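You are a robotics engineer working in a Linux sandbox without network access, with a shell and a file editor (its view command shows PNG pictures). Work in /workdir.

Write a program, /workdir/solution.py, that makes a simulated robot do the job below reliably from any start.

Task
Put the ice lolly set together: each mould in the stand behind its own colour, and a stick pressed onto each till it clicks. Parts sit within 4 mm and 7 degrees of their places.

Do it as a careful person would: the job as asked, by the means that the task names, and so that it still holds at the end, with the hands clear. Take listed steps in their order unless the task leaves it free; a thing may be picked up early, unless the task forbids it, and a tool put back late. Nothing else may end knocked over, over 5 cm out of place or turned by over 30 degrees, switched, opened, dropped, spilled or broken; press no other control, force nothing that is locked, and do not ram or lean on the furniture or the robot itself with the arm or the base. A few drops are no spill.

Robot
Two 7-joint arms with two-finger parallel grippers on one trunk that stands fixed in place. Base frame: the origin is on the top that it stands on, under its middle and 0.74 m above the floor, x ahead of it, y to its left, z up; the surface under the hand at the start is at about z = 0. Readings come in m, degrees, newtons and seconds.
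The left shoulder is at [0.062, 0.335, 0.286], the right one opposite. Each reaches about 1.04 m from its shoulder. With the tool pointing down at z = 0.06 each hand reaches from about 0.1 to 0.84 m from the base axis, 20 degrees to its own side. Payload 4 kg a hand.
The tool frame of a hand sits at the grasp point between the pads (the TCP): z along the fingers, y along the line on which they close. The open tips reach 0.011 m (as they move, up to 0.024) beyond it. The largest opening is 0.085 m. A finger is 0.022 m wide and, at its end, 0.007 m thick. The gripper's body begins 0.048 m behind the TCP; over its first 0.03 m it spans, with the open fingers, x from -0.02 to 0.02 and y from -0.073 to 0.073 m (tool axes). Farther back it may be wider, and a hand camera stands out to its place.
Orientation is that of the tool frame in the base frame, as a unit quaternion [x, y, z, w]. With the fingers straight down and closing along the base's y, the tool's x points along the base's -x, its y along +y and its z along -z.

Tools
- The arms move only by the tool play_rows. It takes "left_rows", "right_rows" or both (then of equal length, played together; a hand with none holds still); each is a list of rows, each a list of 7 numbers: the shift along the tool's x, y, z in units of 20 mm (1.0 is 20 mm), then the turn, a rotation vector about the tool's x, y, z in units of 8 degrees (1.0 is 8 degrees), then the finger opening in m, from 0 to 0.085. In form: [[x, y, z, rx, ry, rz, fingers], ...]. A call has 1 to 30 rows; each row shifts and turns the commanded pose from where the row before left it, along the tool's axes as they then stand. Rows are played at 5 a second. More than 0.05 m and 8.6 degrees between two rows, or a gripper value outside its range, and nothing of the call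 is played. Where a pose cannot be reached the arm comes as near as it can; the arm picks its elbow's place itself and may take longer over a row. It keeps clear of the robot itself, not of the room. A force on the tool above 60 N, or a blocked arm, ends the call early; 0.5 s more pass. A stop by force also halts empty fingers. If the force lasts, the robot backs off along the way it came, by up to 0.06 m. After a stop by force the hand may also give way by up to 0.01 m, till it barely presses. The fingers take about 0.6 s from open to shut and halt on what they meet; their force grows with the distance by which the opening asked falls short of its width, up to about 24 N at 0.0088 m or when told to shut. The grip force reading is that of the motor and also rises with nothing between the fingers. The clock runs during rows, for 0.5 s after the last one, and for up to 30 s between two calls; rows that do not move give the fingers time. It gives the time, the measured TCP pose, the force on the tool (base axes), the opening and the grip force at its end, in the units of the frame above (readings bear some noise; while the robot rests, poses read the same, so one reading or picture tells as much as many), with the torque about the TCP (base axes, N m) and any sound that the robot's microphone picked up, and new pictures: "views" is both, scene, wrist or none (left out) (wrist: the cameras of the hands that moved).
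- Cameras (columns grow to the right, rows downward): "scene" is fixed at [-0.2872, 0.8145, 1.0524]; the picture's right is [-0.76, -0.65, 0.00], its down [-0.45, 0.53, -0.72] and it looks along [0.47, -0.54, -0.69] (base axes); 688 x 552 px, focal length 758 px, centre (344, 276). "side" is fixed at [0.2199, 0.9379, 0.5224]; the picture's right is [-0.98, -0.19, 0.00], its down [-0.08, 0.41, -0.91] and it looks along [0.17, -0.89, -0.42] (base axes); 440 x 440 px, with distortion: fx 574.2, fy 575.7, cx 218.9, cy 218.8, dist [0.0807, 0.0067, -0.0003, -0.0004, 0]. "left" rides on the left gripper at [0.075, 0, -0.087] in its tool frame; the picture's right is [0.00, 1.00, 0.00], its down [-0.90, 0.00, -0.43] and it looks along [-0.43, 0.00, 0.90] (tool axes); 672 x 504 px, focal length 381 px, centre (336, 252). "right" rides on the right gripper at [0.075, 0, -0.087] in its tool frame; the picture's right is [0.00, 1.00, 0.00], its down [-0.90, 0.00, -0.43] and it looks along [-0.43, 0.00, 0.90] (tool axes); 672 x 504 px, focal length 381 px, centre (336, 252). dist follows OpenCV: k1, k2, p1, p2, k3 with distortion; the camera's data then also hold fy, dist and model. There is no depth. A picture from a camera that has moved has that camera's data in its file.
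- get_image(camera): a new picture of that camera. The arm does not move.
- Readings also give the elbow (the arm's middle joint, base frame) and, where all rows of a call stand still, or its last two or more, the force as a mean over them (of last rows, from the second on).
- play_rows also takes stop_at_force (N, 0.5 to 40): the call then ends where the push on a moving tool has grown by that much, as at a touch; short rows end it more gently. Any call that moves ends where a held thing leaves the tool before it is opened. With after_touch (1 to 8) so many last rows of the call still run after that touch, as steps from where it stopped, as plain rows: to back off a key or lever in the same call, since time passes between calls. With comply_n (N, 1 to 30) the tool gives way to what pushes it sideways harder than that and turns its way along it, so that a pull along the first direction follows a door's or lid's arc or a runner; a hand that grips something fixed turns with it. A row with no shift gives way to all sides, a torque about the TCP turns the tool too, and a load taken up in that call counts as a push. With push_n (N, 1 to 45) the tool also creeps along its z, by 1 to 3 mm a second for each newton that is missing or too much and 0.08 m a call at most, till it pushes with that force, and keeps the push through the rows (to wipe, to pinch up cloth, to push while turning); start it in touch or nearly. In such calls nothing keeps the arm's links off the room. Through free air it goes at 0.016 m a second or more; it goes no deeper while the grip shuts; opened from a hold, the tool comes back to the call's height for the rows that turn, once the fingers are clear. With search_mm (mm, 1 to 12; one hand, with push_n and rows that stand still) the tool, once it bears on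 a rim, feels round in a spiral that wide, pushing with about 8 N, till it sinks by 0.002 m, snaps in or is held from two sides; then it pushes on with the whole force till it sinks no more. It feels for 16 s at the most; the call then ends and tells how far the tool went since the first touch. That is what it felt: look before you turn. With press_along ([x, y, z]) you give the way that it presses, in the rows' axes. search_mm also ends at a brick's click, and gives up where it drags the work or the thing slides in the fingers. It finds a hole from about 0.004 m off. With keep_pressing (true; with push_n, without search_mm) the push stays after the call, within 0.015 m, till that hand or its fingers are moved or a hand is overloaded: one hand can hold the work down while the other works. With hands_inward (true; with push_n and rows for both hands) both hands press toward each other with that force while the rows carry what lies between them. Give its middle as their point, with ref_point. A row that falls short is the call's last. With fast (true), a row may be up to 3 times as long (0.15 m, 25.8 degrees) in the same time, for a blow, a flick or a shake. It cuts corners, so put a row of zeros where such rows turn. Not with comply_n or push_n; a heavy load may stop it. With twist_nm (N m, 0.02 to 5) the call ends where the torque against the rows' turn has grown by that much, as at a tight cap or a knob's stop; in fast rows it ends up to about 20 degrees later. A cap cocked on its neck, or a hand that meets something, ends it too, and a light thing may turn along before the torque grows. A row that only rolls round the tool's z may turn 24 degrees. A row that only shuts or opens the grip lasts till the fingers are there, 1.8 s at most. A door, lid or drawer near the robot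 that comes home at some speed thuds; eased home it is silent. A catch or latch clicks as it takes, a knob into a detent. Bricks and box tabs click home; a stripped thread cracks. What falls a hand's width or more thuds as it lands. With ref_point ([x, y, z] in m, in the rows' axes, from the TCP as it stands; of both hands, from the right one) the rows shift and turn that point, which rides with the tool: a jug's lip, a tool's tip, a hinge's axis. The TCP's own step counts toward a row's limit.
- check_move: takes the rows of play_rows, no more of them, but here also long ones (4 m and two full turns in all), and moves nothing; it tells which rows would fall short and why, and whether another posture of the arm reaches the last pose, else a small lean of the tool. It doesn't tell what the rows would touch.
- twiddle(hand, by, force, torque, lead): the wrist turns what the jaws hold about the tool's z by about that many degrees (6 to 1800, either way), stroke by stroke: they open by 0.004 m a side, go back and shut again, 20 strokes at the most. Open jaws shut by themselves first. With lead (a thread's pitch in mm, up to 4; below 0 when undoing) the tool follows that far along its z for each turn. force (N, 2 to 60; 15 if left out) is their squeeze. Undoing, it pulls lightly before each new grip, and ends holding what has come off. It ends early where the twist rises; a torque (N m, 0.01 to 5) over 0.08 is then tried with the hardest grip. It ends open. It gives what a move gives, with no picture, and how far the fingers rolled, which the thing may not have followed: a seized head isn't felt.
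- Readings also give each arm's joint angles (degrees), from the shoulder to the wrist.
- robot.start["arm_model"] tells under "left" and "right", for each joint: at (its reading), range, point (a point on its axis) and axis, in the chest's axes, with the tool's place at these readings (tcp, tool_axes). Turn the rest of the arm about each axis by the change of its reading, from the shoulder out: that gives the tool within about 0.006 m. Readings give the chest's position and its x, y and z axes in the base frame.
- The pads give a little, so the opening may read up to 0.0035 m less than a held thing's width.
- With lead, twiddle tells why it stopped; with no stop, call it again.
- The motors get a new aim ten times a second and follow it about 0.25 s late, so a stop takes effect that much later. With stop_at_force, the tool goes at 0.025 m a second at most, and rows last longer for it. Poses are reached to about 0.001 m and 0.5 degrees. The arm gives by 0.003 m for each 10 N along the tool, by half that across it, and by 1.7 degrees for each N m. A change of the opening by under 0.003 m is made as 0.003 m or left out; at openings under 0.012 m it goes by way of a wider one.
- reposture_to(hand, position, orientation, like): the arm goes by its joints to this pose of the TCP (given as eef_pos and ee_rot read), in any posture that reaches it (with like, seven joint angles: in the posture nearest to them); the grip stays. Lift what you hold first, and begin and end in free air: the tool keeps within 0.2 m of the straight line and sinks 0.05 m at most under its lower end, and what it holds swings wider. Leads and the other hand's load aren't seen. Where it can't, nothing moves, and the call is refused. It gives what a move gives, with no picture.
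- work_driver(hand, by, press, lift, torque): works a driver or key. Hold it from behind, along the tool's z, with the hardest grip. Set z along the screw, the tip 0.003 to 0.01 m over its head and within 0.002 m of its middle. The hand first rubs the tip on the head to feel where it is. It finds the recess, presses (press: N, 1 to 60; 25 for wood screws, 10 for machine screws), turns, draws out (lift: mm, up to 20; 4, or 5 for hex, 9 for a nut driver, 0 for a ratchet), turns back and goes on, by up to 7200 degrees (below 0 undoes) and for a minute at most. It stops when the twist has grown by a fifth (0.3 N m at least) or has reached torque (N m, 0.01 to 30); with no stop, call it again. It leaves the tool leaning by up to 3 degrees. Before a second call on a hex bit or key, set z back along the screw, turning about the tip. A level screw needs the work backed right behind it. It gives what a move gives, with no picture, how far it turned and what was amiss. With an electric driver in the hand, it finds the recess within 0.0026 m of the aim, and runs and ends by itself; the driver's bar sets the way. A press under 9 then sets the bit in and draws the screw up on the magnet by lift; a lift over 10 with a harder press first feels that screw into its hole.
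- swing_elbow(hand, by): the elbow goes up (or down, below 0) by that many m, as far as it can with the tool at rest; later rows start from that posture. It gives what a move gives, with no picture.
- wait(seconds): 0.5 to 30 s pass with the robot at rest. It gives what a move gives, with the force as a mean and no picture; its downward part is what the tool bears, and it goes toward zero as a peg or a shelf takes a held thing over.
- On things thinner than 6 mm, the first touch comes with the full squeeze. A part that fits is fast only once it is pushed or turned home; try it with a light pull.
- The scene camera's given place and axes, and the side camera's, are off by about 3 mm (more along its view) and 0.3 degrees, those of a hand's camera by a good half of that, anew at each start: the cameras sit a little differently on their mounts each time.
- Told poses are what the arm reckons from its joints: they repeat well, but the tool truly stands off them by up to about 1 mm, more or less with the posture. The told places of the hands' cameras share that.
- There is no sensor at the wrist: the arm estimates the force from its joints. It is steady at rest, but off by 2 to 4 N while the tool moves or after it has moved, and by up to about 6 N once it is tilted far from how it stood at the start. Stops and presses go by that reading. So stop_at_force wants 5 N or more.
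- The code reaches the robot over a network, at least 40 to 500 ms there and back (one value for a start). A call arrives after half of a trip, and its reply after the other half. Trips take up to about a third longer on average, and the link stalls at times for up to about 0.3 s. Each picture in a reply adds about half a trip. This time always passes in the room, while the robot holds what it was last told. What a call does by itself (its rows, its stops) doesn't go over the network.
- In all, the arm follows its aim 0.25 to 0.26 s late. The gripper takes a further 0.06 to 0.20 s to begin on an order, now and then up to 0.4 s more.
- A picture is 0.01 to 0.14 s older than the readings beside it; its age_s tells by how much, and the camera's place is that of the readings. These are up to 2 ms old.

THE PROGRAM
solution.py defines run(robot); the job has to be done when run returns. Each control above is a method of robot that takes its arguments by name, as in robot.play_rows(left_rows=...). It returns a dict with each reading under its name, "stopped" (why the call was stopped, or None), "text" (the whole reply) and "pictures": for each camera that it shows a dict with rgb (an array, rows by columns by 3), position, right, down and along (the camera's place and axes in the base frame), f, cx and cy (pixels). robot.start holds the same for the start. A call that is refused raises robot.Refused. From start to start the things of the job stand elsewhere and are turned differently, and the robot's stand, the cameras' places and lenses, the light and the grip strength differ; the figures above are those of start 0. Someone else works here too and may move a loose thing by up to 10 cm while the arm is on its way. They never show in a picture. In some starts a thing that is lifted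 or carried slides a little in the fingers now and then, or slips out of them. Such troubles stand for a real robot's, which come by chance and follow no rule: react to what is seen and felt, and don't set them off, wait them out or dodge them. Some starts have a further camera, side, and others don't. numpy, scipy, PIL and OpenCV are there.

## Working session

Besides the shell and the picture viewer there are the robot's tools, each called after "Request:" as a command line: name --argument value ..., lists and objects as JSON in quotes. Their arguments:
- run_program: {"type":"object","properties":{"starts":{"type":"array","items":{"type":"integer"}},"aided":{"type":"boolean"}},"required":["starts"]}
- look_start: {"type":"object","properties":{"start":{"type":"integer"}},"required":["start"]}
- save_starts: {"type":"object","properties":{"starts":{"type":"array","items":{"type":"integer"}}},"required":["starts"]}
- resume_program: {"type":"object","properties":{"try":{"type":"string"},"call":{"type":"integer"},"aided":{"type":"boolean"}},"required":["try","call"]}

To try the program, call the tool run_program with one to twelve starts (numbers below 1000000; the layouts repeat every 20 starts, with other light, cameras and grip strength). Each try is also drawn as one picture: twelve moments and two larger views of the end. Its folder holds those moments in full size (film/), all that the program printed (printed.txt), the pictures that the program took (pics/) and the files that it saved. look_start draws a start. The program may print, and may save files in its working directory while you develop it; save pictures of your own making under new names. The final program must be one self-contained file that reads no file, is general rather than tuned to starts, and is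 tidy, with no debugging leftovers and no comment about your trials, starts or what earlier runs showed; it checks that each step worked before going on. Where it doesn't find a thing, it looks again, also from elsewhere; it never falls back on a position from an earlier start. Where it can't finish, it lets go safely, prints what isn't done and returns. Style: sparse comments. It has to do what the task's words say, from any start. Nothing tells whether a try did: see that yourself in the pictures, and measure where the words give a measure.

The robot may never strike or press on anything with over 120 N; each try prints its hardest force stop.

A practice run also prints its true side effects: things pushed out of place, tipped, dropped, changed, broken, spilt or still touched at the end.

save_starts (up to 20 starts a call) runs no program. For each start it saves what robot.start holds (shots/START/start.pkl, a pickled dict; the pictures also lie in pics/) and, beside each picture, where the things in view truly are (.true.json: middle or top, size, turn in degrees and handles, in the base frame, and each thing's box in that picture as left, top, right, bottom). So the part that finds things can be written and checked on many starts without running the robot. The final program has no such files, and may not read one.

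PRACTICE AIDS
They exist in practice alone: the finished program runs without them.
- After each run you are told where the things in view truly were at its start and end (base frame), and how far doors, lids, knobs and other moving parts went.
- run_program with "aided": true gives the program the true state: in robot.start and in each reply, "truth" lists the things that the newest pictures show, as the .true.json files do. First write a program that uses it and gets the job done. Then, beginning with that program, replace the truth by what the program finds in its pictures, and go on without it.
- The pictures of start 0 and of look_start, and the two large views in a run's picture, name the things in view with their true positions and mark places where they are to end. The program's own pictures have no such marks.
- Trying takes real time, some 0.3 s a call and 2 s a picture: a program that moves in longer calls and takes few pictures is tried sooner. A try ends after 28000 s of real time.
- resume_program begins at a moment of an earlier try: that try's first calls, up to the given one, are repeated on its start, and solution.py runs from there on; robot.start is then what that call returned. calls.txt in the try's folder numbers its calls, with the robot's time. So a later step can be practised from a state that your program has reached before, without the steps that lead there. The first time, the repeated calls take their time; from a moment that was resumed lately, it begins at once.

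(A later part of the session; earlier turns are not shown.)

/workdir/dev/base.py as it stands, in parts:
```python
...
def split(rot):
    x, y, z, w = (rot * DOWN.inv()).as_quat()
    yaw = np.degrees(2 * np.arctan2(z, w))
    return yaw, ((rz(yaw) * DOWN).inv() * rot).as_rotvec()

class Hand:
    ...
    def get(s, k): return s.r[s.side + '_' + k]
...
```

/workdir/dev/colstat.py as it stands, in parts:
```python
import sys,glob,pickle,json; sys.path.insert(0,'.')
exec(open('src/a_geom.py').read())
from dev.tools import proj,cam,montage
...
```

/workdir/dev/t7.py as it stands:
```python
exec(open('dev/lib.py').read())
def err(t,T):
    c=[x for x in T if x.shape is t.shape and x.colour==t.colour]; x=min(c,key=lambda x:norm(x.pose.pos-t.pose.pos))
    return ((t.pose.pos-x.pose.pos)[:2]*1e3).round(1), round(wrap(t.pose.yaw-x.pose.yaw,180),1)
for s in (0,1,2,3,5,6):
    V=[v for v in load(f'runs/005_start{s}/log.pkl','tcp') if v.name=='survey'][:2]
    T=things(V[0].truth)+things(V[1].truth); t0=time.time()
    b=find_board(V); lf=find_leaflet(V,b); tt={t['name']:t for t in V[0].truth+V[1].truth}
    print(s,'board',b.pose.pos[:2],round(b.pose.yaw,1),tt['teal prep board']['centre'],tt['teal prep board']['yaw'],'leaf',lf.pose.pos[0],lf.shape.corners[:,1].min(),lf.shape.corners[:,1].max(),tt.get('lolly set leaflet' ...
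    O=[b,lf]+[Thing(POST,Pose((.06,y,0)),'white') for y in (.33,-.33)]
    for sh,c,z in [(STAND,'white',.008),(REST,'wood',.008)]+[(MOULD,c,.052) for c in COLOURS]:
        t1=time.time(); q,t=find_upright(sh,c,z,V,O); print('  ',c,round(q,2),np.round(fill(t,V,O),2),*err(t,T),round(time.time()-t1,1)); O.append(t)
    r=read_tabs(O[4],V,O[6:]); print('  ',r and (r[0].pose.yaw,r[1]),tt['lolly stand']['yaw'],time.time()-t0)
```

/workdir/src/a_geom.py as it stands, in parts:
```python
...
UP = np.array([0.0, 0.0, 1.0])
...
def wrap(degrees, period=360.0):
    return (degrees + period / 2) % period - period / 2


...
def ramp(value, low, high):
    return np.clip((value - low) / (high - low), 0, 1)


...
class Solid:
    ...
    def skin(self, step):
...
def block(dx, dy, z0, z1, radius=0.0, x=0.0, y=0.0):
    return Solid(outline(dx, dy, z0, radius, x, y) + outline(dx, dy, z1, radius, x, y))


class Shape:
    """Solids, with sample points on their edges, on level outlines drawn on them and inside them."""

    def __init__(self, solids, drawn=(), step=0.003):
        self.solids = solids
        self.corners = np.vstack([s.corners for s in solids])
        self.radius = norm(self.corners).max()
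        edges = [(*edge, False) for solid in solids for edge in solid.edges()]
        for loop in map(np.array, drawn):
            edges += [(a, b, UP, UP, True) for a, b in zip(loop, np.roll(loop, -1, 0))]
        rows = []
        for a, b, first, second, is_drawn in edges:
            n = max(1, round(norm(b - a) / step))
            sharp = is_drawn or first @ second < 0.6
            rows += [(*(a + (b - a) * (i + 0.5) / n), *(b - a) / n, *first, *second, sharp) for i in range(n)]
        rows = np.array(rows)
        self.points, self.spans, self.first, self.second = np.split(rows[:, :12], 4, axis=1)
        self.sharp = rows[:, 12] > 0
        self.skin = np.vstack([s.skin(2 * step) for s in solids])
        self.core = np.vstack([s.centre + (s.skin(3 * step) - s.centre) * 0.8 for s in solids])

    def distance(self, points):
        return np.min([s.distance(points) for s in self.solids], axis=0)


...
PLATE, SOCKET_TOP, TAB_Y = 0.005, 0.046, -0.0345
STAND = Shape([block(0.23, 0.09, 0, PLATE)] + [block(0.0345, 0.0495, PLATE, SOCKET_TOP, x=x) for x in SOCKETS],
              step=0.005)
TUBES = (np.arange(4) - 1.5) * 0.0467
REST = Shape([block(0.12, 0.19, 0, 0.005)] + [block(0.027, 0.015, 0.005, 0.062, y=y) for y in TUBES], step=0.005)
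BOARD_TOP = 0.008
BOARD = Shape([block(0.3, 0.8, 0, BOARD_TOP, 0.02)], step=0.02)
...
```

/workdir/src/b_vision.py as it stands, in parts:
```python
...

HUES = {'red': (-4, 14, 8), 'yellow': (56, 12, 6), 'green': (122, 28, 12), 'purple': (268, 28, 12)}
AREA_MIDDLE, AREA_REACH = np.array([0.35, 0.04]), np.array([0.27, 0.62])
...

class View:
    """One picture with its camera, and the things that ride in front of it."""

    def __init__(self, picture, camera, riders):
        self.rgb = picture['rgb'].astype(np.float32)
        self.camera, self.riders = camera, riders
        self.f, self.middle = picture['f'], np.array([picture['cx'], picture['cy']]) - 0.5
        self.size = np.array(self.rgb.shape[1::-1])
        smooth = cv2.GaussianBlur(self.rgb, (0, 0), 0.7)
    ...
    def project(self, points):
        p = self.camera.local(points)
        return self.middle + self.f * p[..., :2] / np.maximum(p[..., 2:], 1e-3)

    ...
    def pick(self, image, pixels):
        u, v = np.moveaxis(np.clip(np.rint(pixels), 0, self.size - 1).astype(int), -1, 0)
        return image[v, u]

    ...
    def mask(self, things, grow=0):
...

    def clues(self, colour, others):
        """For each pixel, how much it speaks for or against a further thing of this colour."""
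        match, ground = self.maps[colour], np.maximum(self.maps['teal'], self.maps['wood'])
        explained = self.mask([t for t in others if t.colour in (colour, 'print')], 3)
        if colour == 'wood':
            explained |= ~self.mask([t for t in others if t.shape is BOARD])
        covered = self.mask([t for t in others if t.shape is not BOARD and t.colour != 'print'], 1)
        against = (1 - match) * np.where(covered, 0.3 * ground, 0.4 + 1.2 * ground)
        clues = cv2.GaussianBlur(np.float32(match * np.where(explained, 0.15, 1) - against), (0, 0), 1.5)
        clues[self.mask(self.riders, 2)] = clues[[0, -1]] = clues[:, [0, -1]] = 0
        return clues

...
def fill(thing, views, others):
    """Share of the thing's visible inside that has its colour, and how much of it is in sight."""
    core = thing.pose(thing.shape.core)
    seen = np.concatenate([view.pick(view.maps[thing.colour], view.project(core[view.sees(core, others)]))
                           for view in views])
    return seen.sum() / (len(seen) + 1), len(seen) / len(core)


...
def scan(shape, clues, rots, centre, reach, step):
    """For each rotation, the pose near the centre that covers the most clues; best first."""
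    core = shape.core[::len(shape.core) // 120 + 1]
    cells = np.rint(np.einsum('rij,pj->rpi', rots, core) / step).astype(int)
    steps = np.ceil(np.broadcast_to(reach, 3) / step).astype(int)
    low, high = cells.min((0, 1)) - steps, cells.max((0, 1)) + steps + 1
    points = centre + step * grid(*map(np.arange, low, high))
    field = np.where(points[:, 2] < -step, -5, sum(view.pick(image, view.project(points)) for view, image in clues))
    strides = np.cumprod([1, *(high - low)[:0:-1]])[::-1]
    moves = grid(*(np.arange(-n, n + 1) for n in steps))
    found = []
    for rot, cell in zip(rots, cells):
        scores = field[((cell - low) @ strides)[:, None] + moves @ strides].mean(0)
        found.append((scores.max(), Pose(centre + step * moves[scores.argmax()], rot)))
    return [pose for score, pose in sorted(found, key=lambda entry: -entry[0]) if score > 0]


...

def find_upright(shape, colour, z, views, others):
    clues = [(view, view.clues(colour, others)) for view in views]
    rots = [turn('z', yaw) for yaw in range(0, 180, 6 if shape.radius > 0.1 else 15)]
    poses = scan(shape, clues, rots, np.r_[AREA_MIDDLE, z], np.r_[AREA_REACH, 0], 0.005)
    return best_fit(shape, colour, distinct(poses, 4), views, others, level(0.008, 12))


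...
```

View /workdir/m0.png

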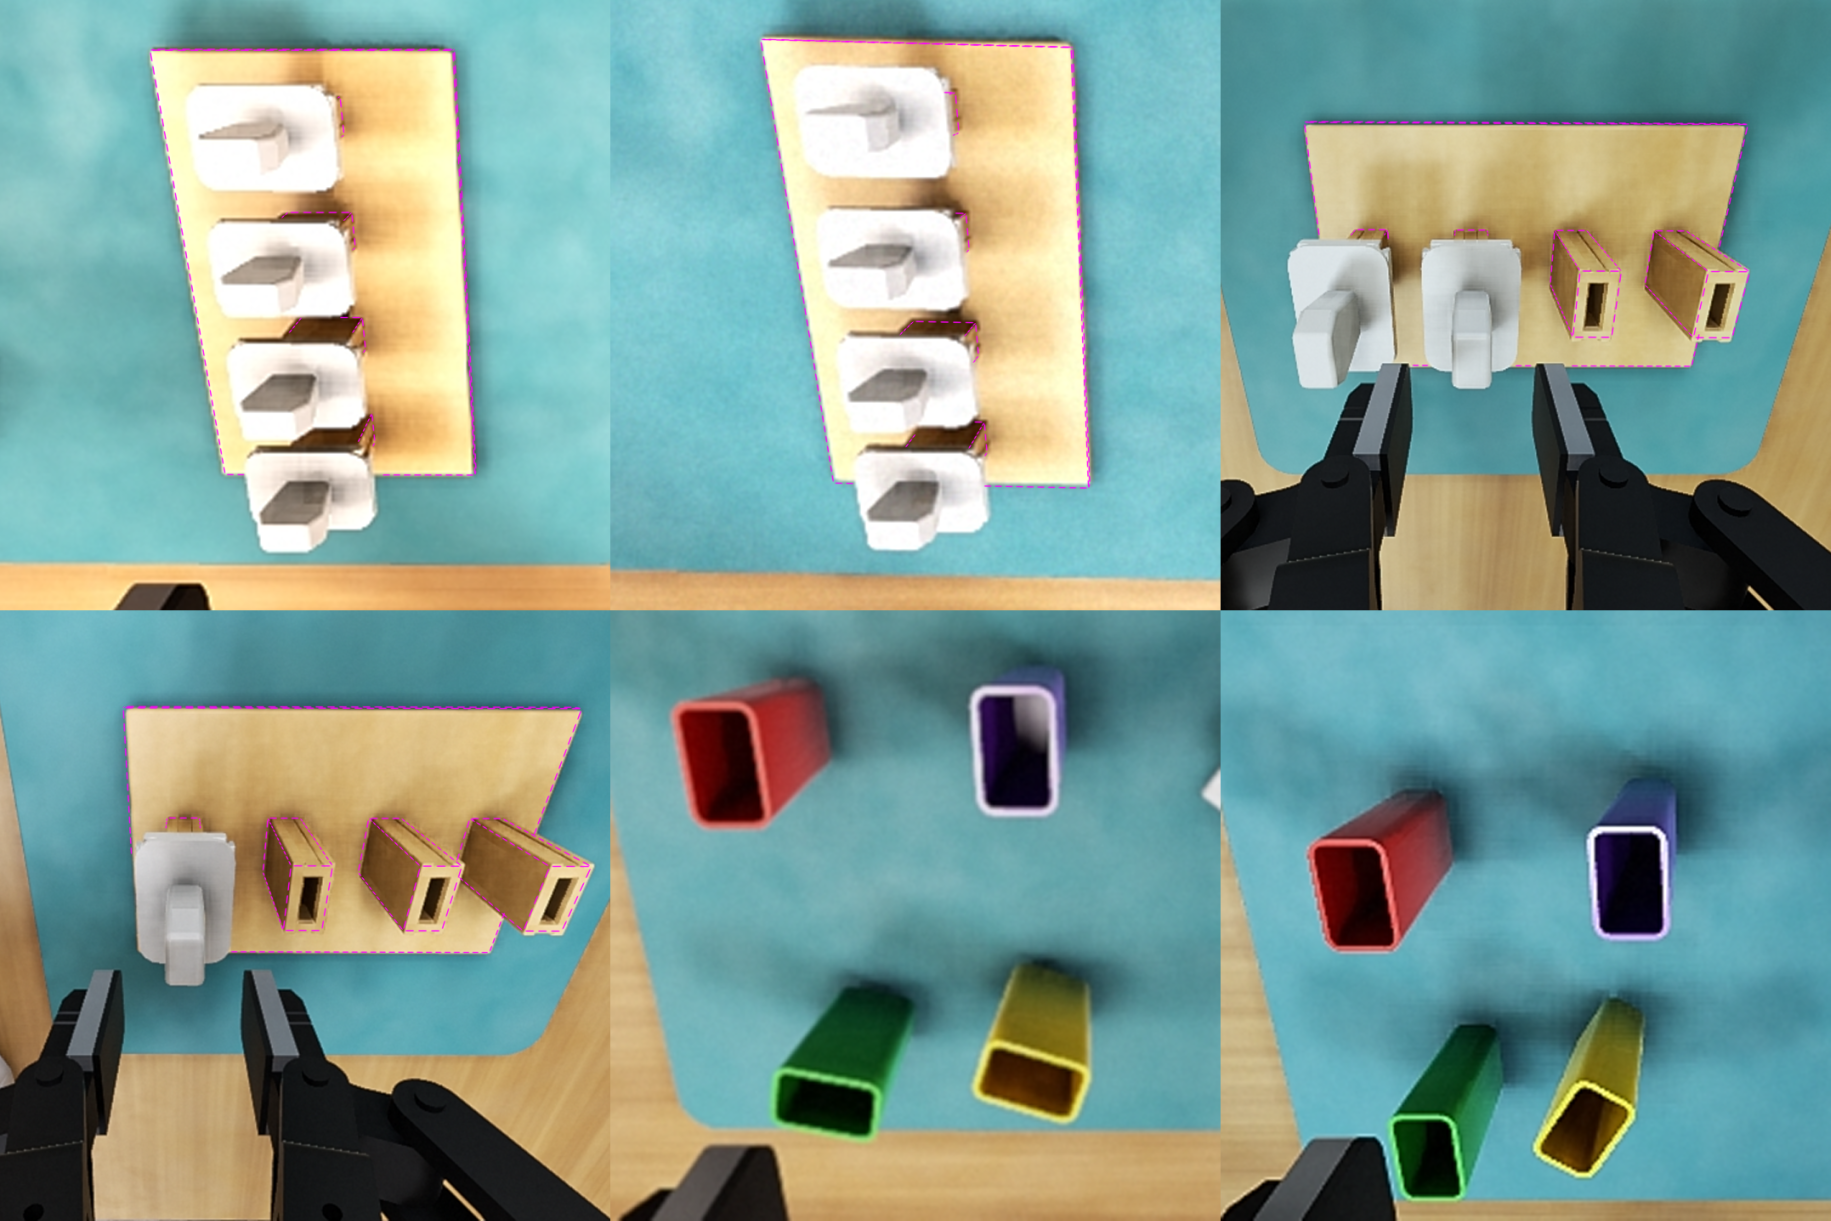

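```bash
cd /workdir && python - <<'E'
s=open('src/a_geom.py').read()
s=s.replace('''    """Solids, with sample points on their edges, on level outlines drawn on them and inside them."""

    def __init__(self, solids, drawn=(), step=0.003):
        self.solids = solids
        self.corners = np.vstack([s.corners for s in solids])
''','''    """Solids, with sample points on their edges, on level outlines drawn on them and inside them."""

    def __init__(self, solids, drawn=(), step=0.003, covered=()):
        self.solids = [*solids, *covered]
        self.corners = np.vstack([s.corners for s in self.solids])
''').replace("for s in solids])\n        self.core","for s in self.solids])\n        self.core")
s=s.replace("""REST = Shape([block(0.12, 0.19, 0, 0.005)] + [block(0.027, 0.015, 0.005, 0.062, y=y) for y in TUBES], step=0.005)""",
"""REST = Shape([block(0.12, 0.19, 0, PLATE)], step=0.005, covered=[block(0.027, 0.015, PLATE, 0.063, y=y) for y in TUBES])""")
open('src/a_geom.py','w').write(s)
s=open('src/b_vision.py').read()
a=s.index("HUES = {"); b=s.index("class View")
s=s[:a]+'''HUES = {'red': (-4, 14, 8, 0.42), 'yellow': (56, 12, 6, 0.62),
        'green': (122, 28, 12, 0.33), 'purple': (268, 28, 12, 0.3)}
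AREA_MIDDLE, AREA_REACH = np.array([0.35, 0.04]), np.array([0.27, 0.62])


def colour_maps(rgb):
    """For each colour, how well each pixel matches it, from 0 to 1."""
    hue, sat, val = cv2.split(cv2.cvtColor(cv2.GaussianBlur(rgb, (0, 0), 0.6) / 255, cv2.COLOR_RGB2HSV))

    def band(centre, half, soft, least):
        return ramp(-np.abs(wrap(hue - centre)), -half - soft, -half) * ramp(sat, least - 0.08, least + 0.08)

    lit, bright = ramp(val, 0.03, 0.09), ramp(val, 0.1, 0.2)
    hollow = np.maximum(1 - bright, band(35, 15, 8, 0.82))
    maps = {'white': ramp(-sat, -0.26, -0.14) * ramp(val, 0.16, 0.3), 'black': ramp(-sat * val, -0.2, -0.1),
            'teal': band(184, 16, 10, 0.24) * bright}
    for colour, (*hues, least) in HUES.items():
        maps[colour], maps['pale ' + colour] = band(*hues, least) * lit, band(*hues, 0.2) * lit
        beside = cv2.dilate(cv2.blur(maps[colour], (3, 3)), np.ones((31, 31), np.uint8))
        maps['whole ' + colour] = np.maximum(maps[colour], 0.7 * hollow * beside)
    wood = band(40, 18, 8, 0.22) * (1 - hollow) * (1 - maps['yellow'])
    maps['light'], maps['ground'] = np.minimum(wood + maps['white'], 1), np.maximum(wood, maps['teal'])
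    return maps


'''+s[b:]
a=s.index("    def clues("); b=s.index("        covered = self.mask")
s=s[:a]+'''    def whole(self, colour):
        return self.maps.get('whole ' + colour, self.maps[colour])

    def clues(self, colour, others):
        """For each pixel, how much it speaks for or against a further thing of this colour."""
        match, ground = self.whole(colour), self.maps['ground']
        explained = self.mask([t for t in others if t.colour in (colour, 'print')], 3)
        if colour == 'light':
            explained = ~self.mask([t for t in others if t.shape is BOARD])
            explained |= self.mask([t for t in others if t.shape is STAND], 3)
'''+s[b:]
s=s.replace("view.pick(view.maps[thing.colour], view.project(core[","view.pick(view.whole(thing.colour), view.project(core[")
s=s.replace('''def find_upright(shape, colour, z, views, others):''','''def find_upright(shape, colour, centre, reach, views, others):''').replace("np.r_[AREA_MIDDLE, z], np.r_[AREA_REACH, 0], 0.005)","centre, np.r_[reach, 0], 0.005)")
open('src/b_vision.py','w').write(s)
s=open('dev/lib.py').read().replace("'wood'","'light'"); open('dev/lib.py','w').write(s)
s=open('dev/t7.py').read().replace("'wood'","'light'").replace("find_upright(sh,c,z,V,O)","find_upright(sh,c,b.pose.pos+z*UP,(.13,.38) if z<.01 else (.25,.6),V,O)"); open('dev/t7.py','w').write(s)
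E
python dev/t7.py | grep -v board
```

```text
   white 0.5 [0.79 1.38] [-1.6  0.2] -0.2 0.3
   light 0.73 [0.97 1.11] [-0.4  0.6] -0.0 0.2
   red 0.48 [0.96 1.  ] [-1.  -0.2] -0.1 0.2
   yellow 0.38 [0.79 1.  ] [-1.1  0.5] 0.1 0.2
   green 0.43 [0.95 1.  ] [ 0.2 -2. ] -0.9 0.3
   purple 0.27 [0.46 1.  ] [-1.1  0.8] -6.8 0.2
   (np.float64(52.80446095356015), ['red', 'yellow', 'green', 'purple']) 53.0 1.5490765571594238
   white 0.6 [0.8  1.89] [0.4 0.3] 0.3 0.4
   light 0.74 [0.98 1.  ] [-0.4 -0.1] -0.2 0.1
   red 0.6 [0.78 1.  ] [0.5 0.4] 0.6 0.3
   yellow 0.5 [0.71 1.  ] [0.2 0.4] -0.0 0.3
   green 0.49 [0.91 1.  ] [0.6 0.3] -1.3 0.3
   purple 0.63 [0.84 1.  ] [0.4 0.4] -0.1 0.3
   (np.float64(-81.66725034990276), ['red', 'yellow', 'green', 'purple']) -82.0 1.7276825904846191
   white 0.46 [0.86 1.69] [-0.1  1.2] 0.3 0.3
   light 0.46 [0.96 1.02] [-22.3  -1.5] -0.1 0.1
   red 0.38 [0.7 1. ] [0.7 0.1] -1.0 0.3
   yellow 0.34 [0.76 1.  ] [-0.5  0.8] -5.8 0.3
   green 0.42 [0.95 1.  ] [ 2.5 -0. ] -6.2 0.3
   purple 0.32 [0.65 1.  ] [-0.9 -2.4] -0.2 0.3
   (np.float64(17.336753371089817), ['red', 'yellow', 'green', 'purple']) 17.0 1.6065382957458496
   white 0.59 [0.86 1.82] [1.9 0.9] 0.0 0.4
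   light 0.74 [0.93 1.  ] [0.4 0.6] 0.1 0.1
   red 0.44 [0.55 1.  ] [1.  0.5] 0.3 0.3
   yellow 0.49 [0.79 1.  ] [0.5 0.4] 0.7 0.3
   green 0.43 [0.91 1.  ] [1.3 0.1] -0.5 0.3
   purple 0.63 [0.9 1. ] [1.4 0.4] 0.6 0.3
   (np.float64(108.0269703337336), ['red', 'yellow', 'green', 'purple']) 108.0 1.8683884143829346
   white 0.29 [0.71 1.1 ] [23.3  1.9] 0.4 0.3
   light 0.71 [0.97 1.24] [-0.6  1.1] -0.3 0.2
   red 0.53 [0.84 1.  ] [0.9 0.4] -0.6 0.3
   yellow 0.48 [0.62 1.  ] [0.4 0.7] 0.4 0.3
   green 0.53 [0.87 1.  ] [0.9 0.3] -0.9 0.3
   purple 0.13 [0.64 1.  ] [-20.2   6.4] -21.8 0.3
   None 2.0 1.9388079643249512
   white 0.55 [0.78 1.99] [ 0.9 -0.5] 0.4 0.4
   light 0.72 [0.92 1.  ] [-1.2 -0.8] 0.1 0.1
   red 0.48 [0.69 1.  ] [ 0.5 -0.3] 1.1 0.2
   yellow 0.43 [0.76 1.  ] [-1.8 -1.1] -0.3 0.2
   green 0.36 [0.96 1.  ] [-2.6 -1. ] -1.5 0.2
   purple 0.51 [0.82 1.  ] [ 0.4 -0.7] 0.9 0.2
   (np.float64(-4.565869856758566), ['red', 'yellow', 'green', 'purple']) -5.0 1.3799645900726318
```

```bash
cd /workdir && python - <<'E'
s=open('src/a_geom.py').read()
s=s.replace("""        self.core = np.vstack([s.centre + (s.skin(3 * step) - s.centre) * 0.8 for s in solids])
""","""        self.core = np.vstack([s.centre + (s.skin(2 * step) - s.centre) * np.maximum(1 - 0.003 / np.ptp(s.corners, axis=0), 0.5)
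                               for s in solids])
""")
open('src/a_geom.py','w').write(s)
s=open('src/b_vision.py').read()
s=s.replace("core = shape.core[::len(shape.core) // 120 + 1]","core = np.random.default_rng(0).permutation(shape.core)[:150]")
open('src/b_vision.py','w').write(s)
E
python dev/t7.py | grep -v board | cut -c1-60 | paste - - - -
```

```text
   white 0.5 [0.77 1.39] [-1.6  0.2] -0.2 0.4	   light 0.73 [0.94 1.14] [-0.4  0.6] -0.0 0.3	   red 0.48 [0.86 1.  ] [-1.  -0.2] -0.4 0.4	   yellow 0.35 [0.64 1.  ] [-1.9  0.5] 4.3 0.3
   green 0.38 [0.82 1.  ] [1.3 2.2] -1.3 0.3	   purple 0.32 [0.45 1.  ] [-1.2 -0.2] -0.5 0.3	   (np.float64(52.804797894772975), ['red', 'yellow', 'green	   white 0.6 [0.81 1.87] [0.4 0.3] 0.3 0.5
   light 0.74 [0.97 1.  ] [-0.4 -0.1] -0.2 0.2	   red 0.6 [0.72 1.  ] [0.5 0.4] 0.6 0.4	   yellow 0.5 [0.61 1.  ] [0.3 0.4] -0.1 0.4	   green 0.49 [0.89 1.  ] [0.6 0.3] -1.3 0.3
   purple 0.63 [0.83 1.  ] [0.4 0.4] -0.1 0.4	   (np.float64(-81.6676901019844), ['red', 'yellow', 'green'	   white 0.46 [0.86 1.68] [-0.1  1.2] 0.3 0.4	   light 0.71 [0.94 1.03] [-0.  -1.6] -0.2 0.2
   red 0.38 [0.64 1.  ] [0.7 0.1] -1.0 0.3	   yellow 0.34 [0.67 1.  ] [-0.5  0.8] -5.8 0.3	   green 0.41 [0.87 1.  ] [ 2.6 -0.1] -6.3 0.3	   purple 0.3 [0.55 1.  ] [2.8 0.6] -0.6 0.3
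   (np.float64(17.336225745923805), ['red', 'yellow', 'green	   white 0.59 [0.83 1.81] [1.9 0.9] 0.0 0.4	   light 0.74 [0.95 1.  ] [0.4 0.6] 0.1 0.2	   red 0.42 [0.53 1.  ] [1.  0.5] 0.3 0.3
   yellow 0.5 [0.7 1. ] [0.5 0.4] 0.2 0.3	   green 0.41 [0.89 1.  ] [1.3 0.1] -0.3 0.4	   purple 0.63 [0.86 1.  ] [1.4 0.4] 0.6 0.3	   (np.float64(108.02827350713659), ['red', 'yellow', 'green
   white 0.56 [0.71 1.21] [0.6 0.7] 0.4 0.4	   light 0.71 [0.93 1.26] [-0.6  1.1] -0.3 0.2	   red 0.53 [0.78 1.  ] [0.9 0.4] -0.6 0.3	   yellow 0.36 [0.53 1.  ] [0.7 0.6] 0.3 0.3
   green 0.53 [0.82 1.  ] [0.8 0.3] -0.7 0.3	   purple 0.28 [0.42 1.  ] [0.7 0.3] -0.3 0.2	   (np.float64(2.4375059933711194), ['red', 'yellow', 'green	   white 0.55 [0.79 1.98] [ 0.9 -0.5] 0.4 0.5
   light 0.72 [0.93 1.  ] [-1.2 -0.8] 0.1 0.2	   red 0.48 [0.69 1.  ] [ 0.5 -0.3] 1.1 0.3	   yellow 0.43 [0.64 1.  ] [ 0.3 -0.7] 0.8 0.4	   green 0.37 [0.94 1.  ] [-2.6 -1.1] -0.6 0.3
   purple 0.51 [0.79 1.  ] [ 0.4 -0.7] 0.9 0.3	   (np.float64(-4.578549944769809), ['red', 'yellow', 'green		
```

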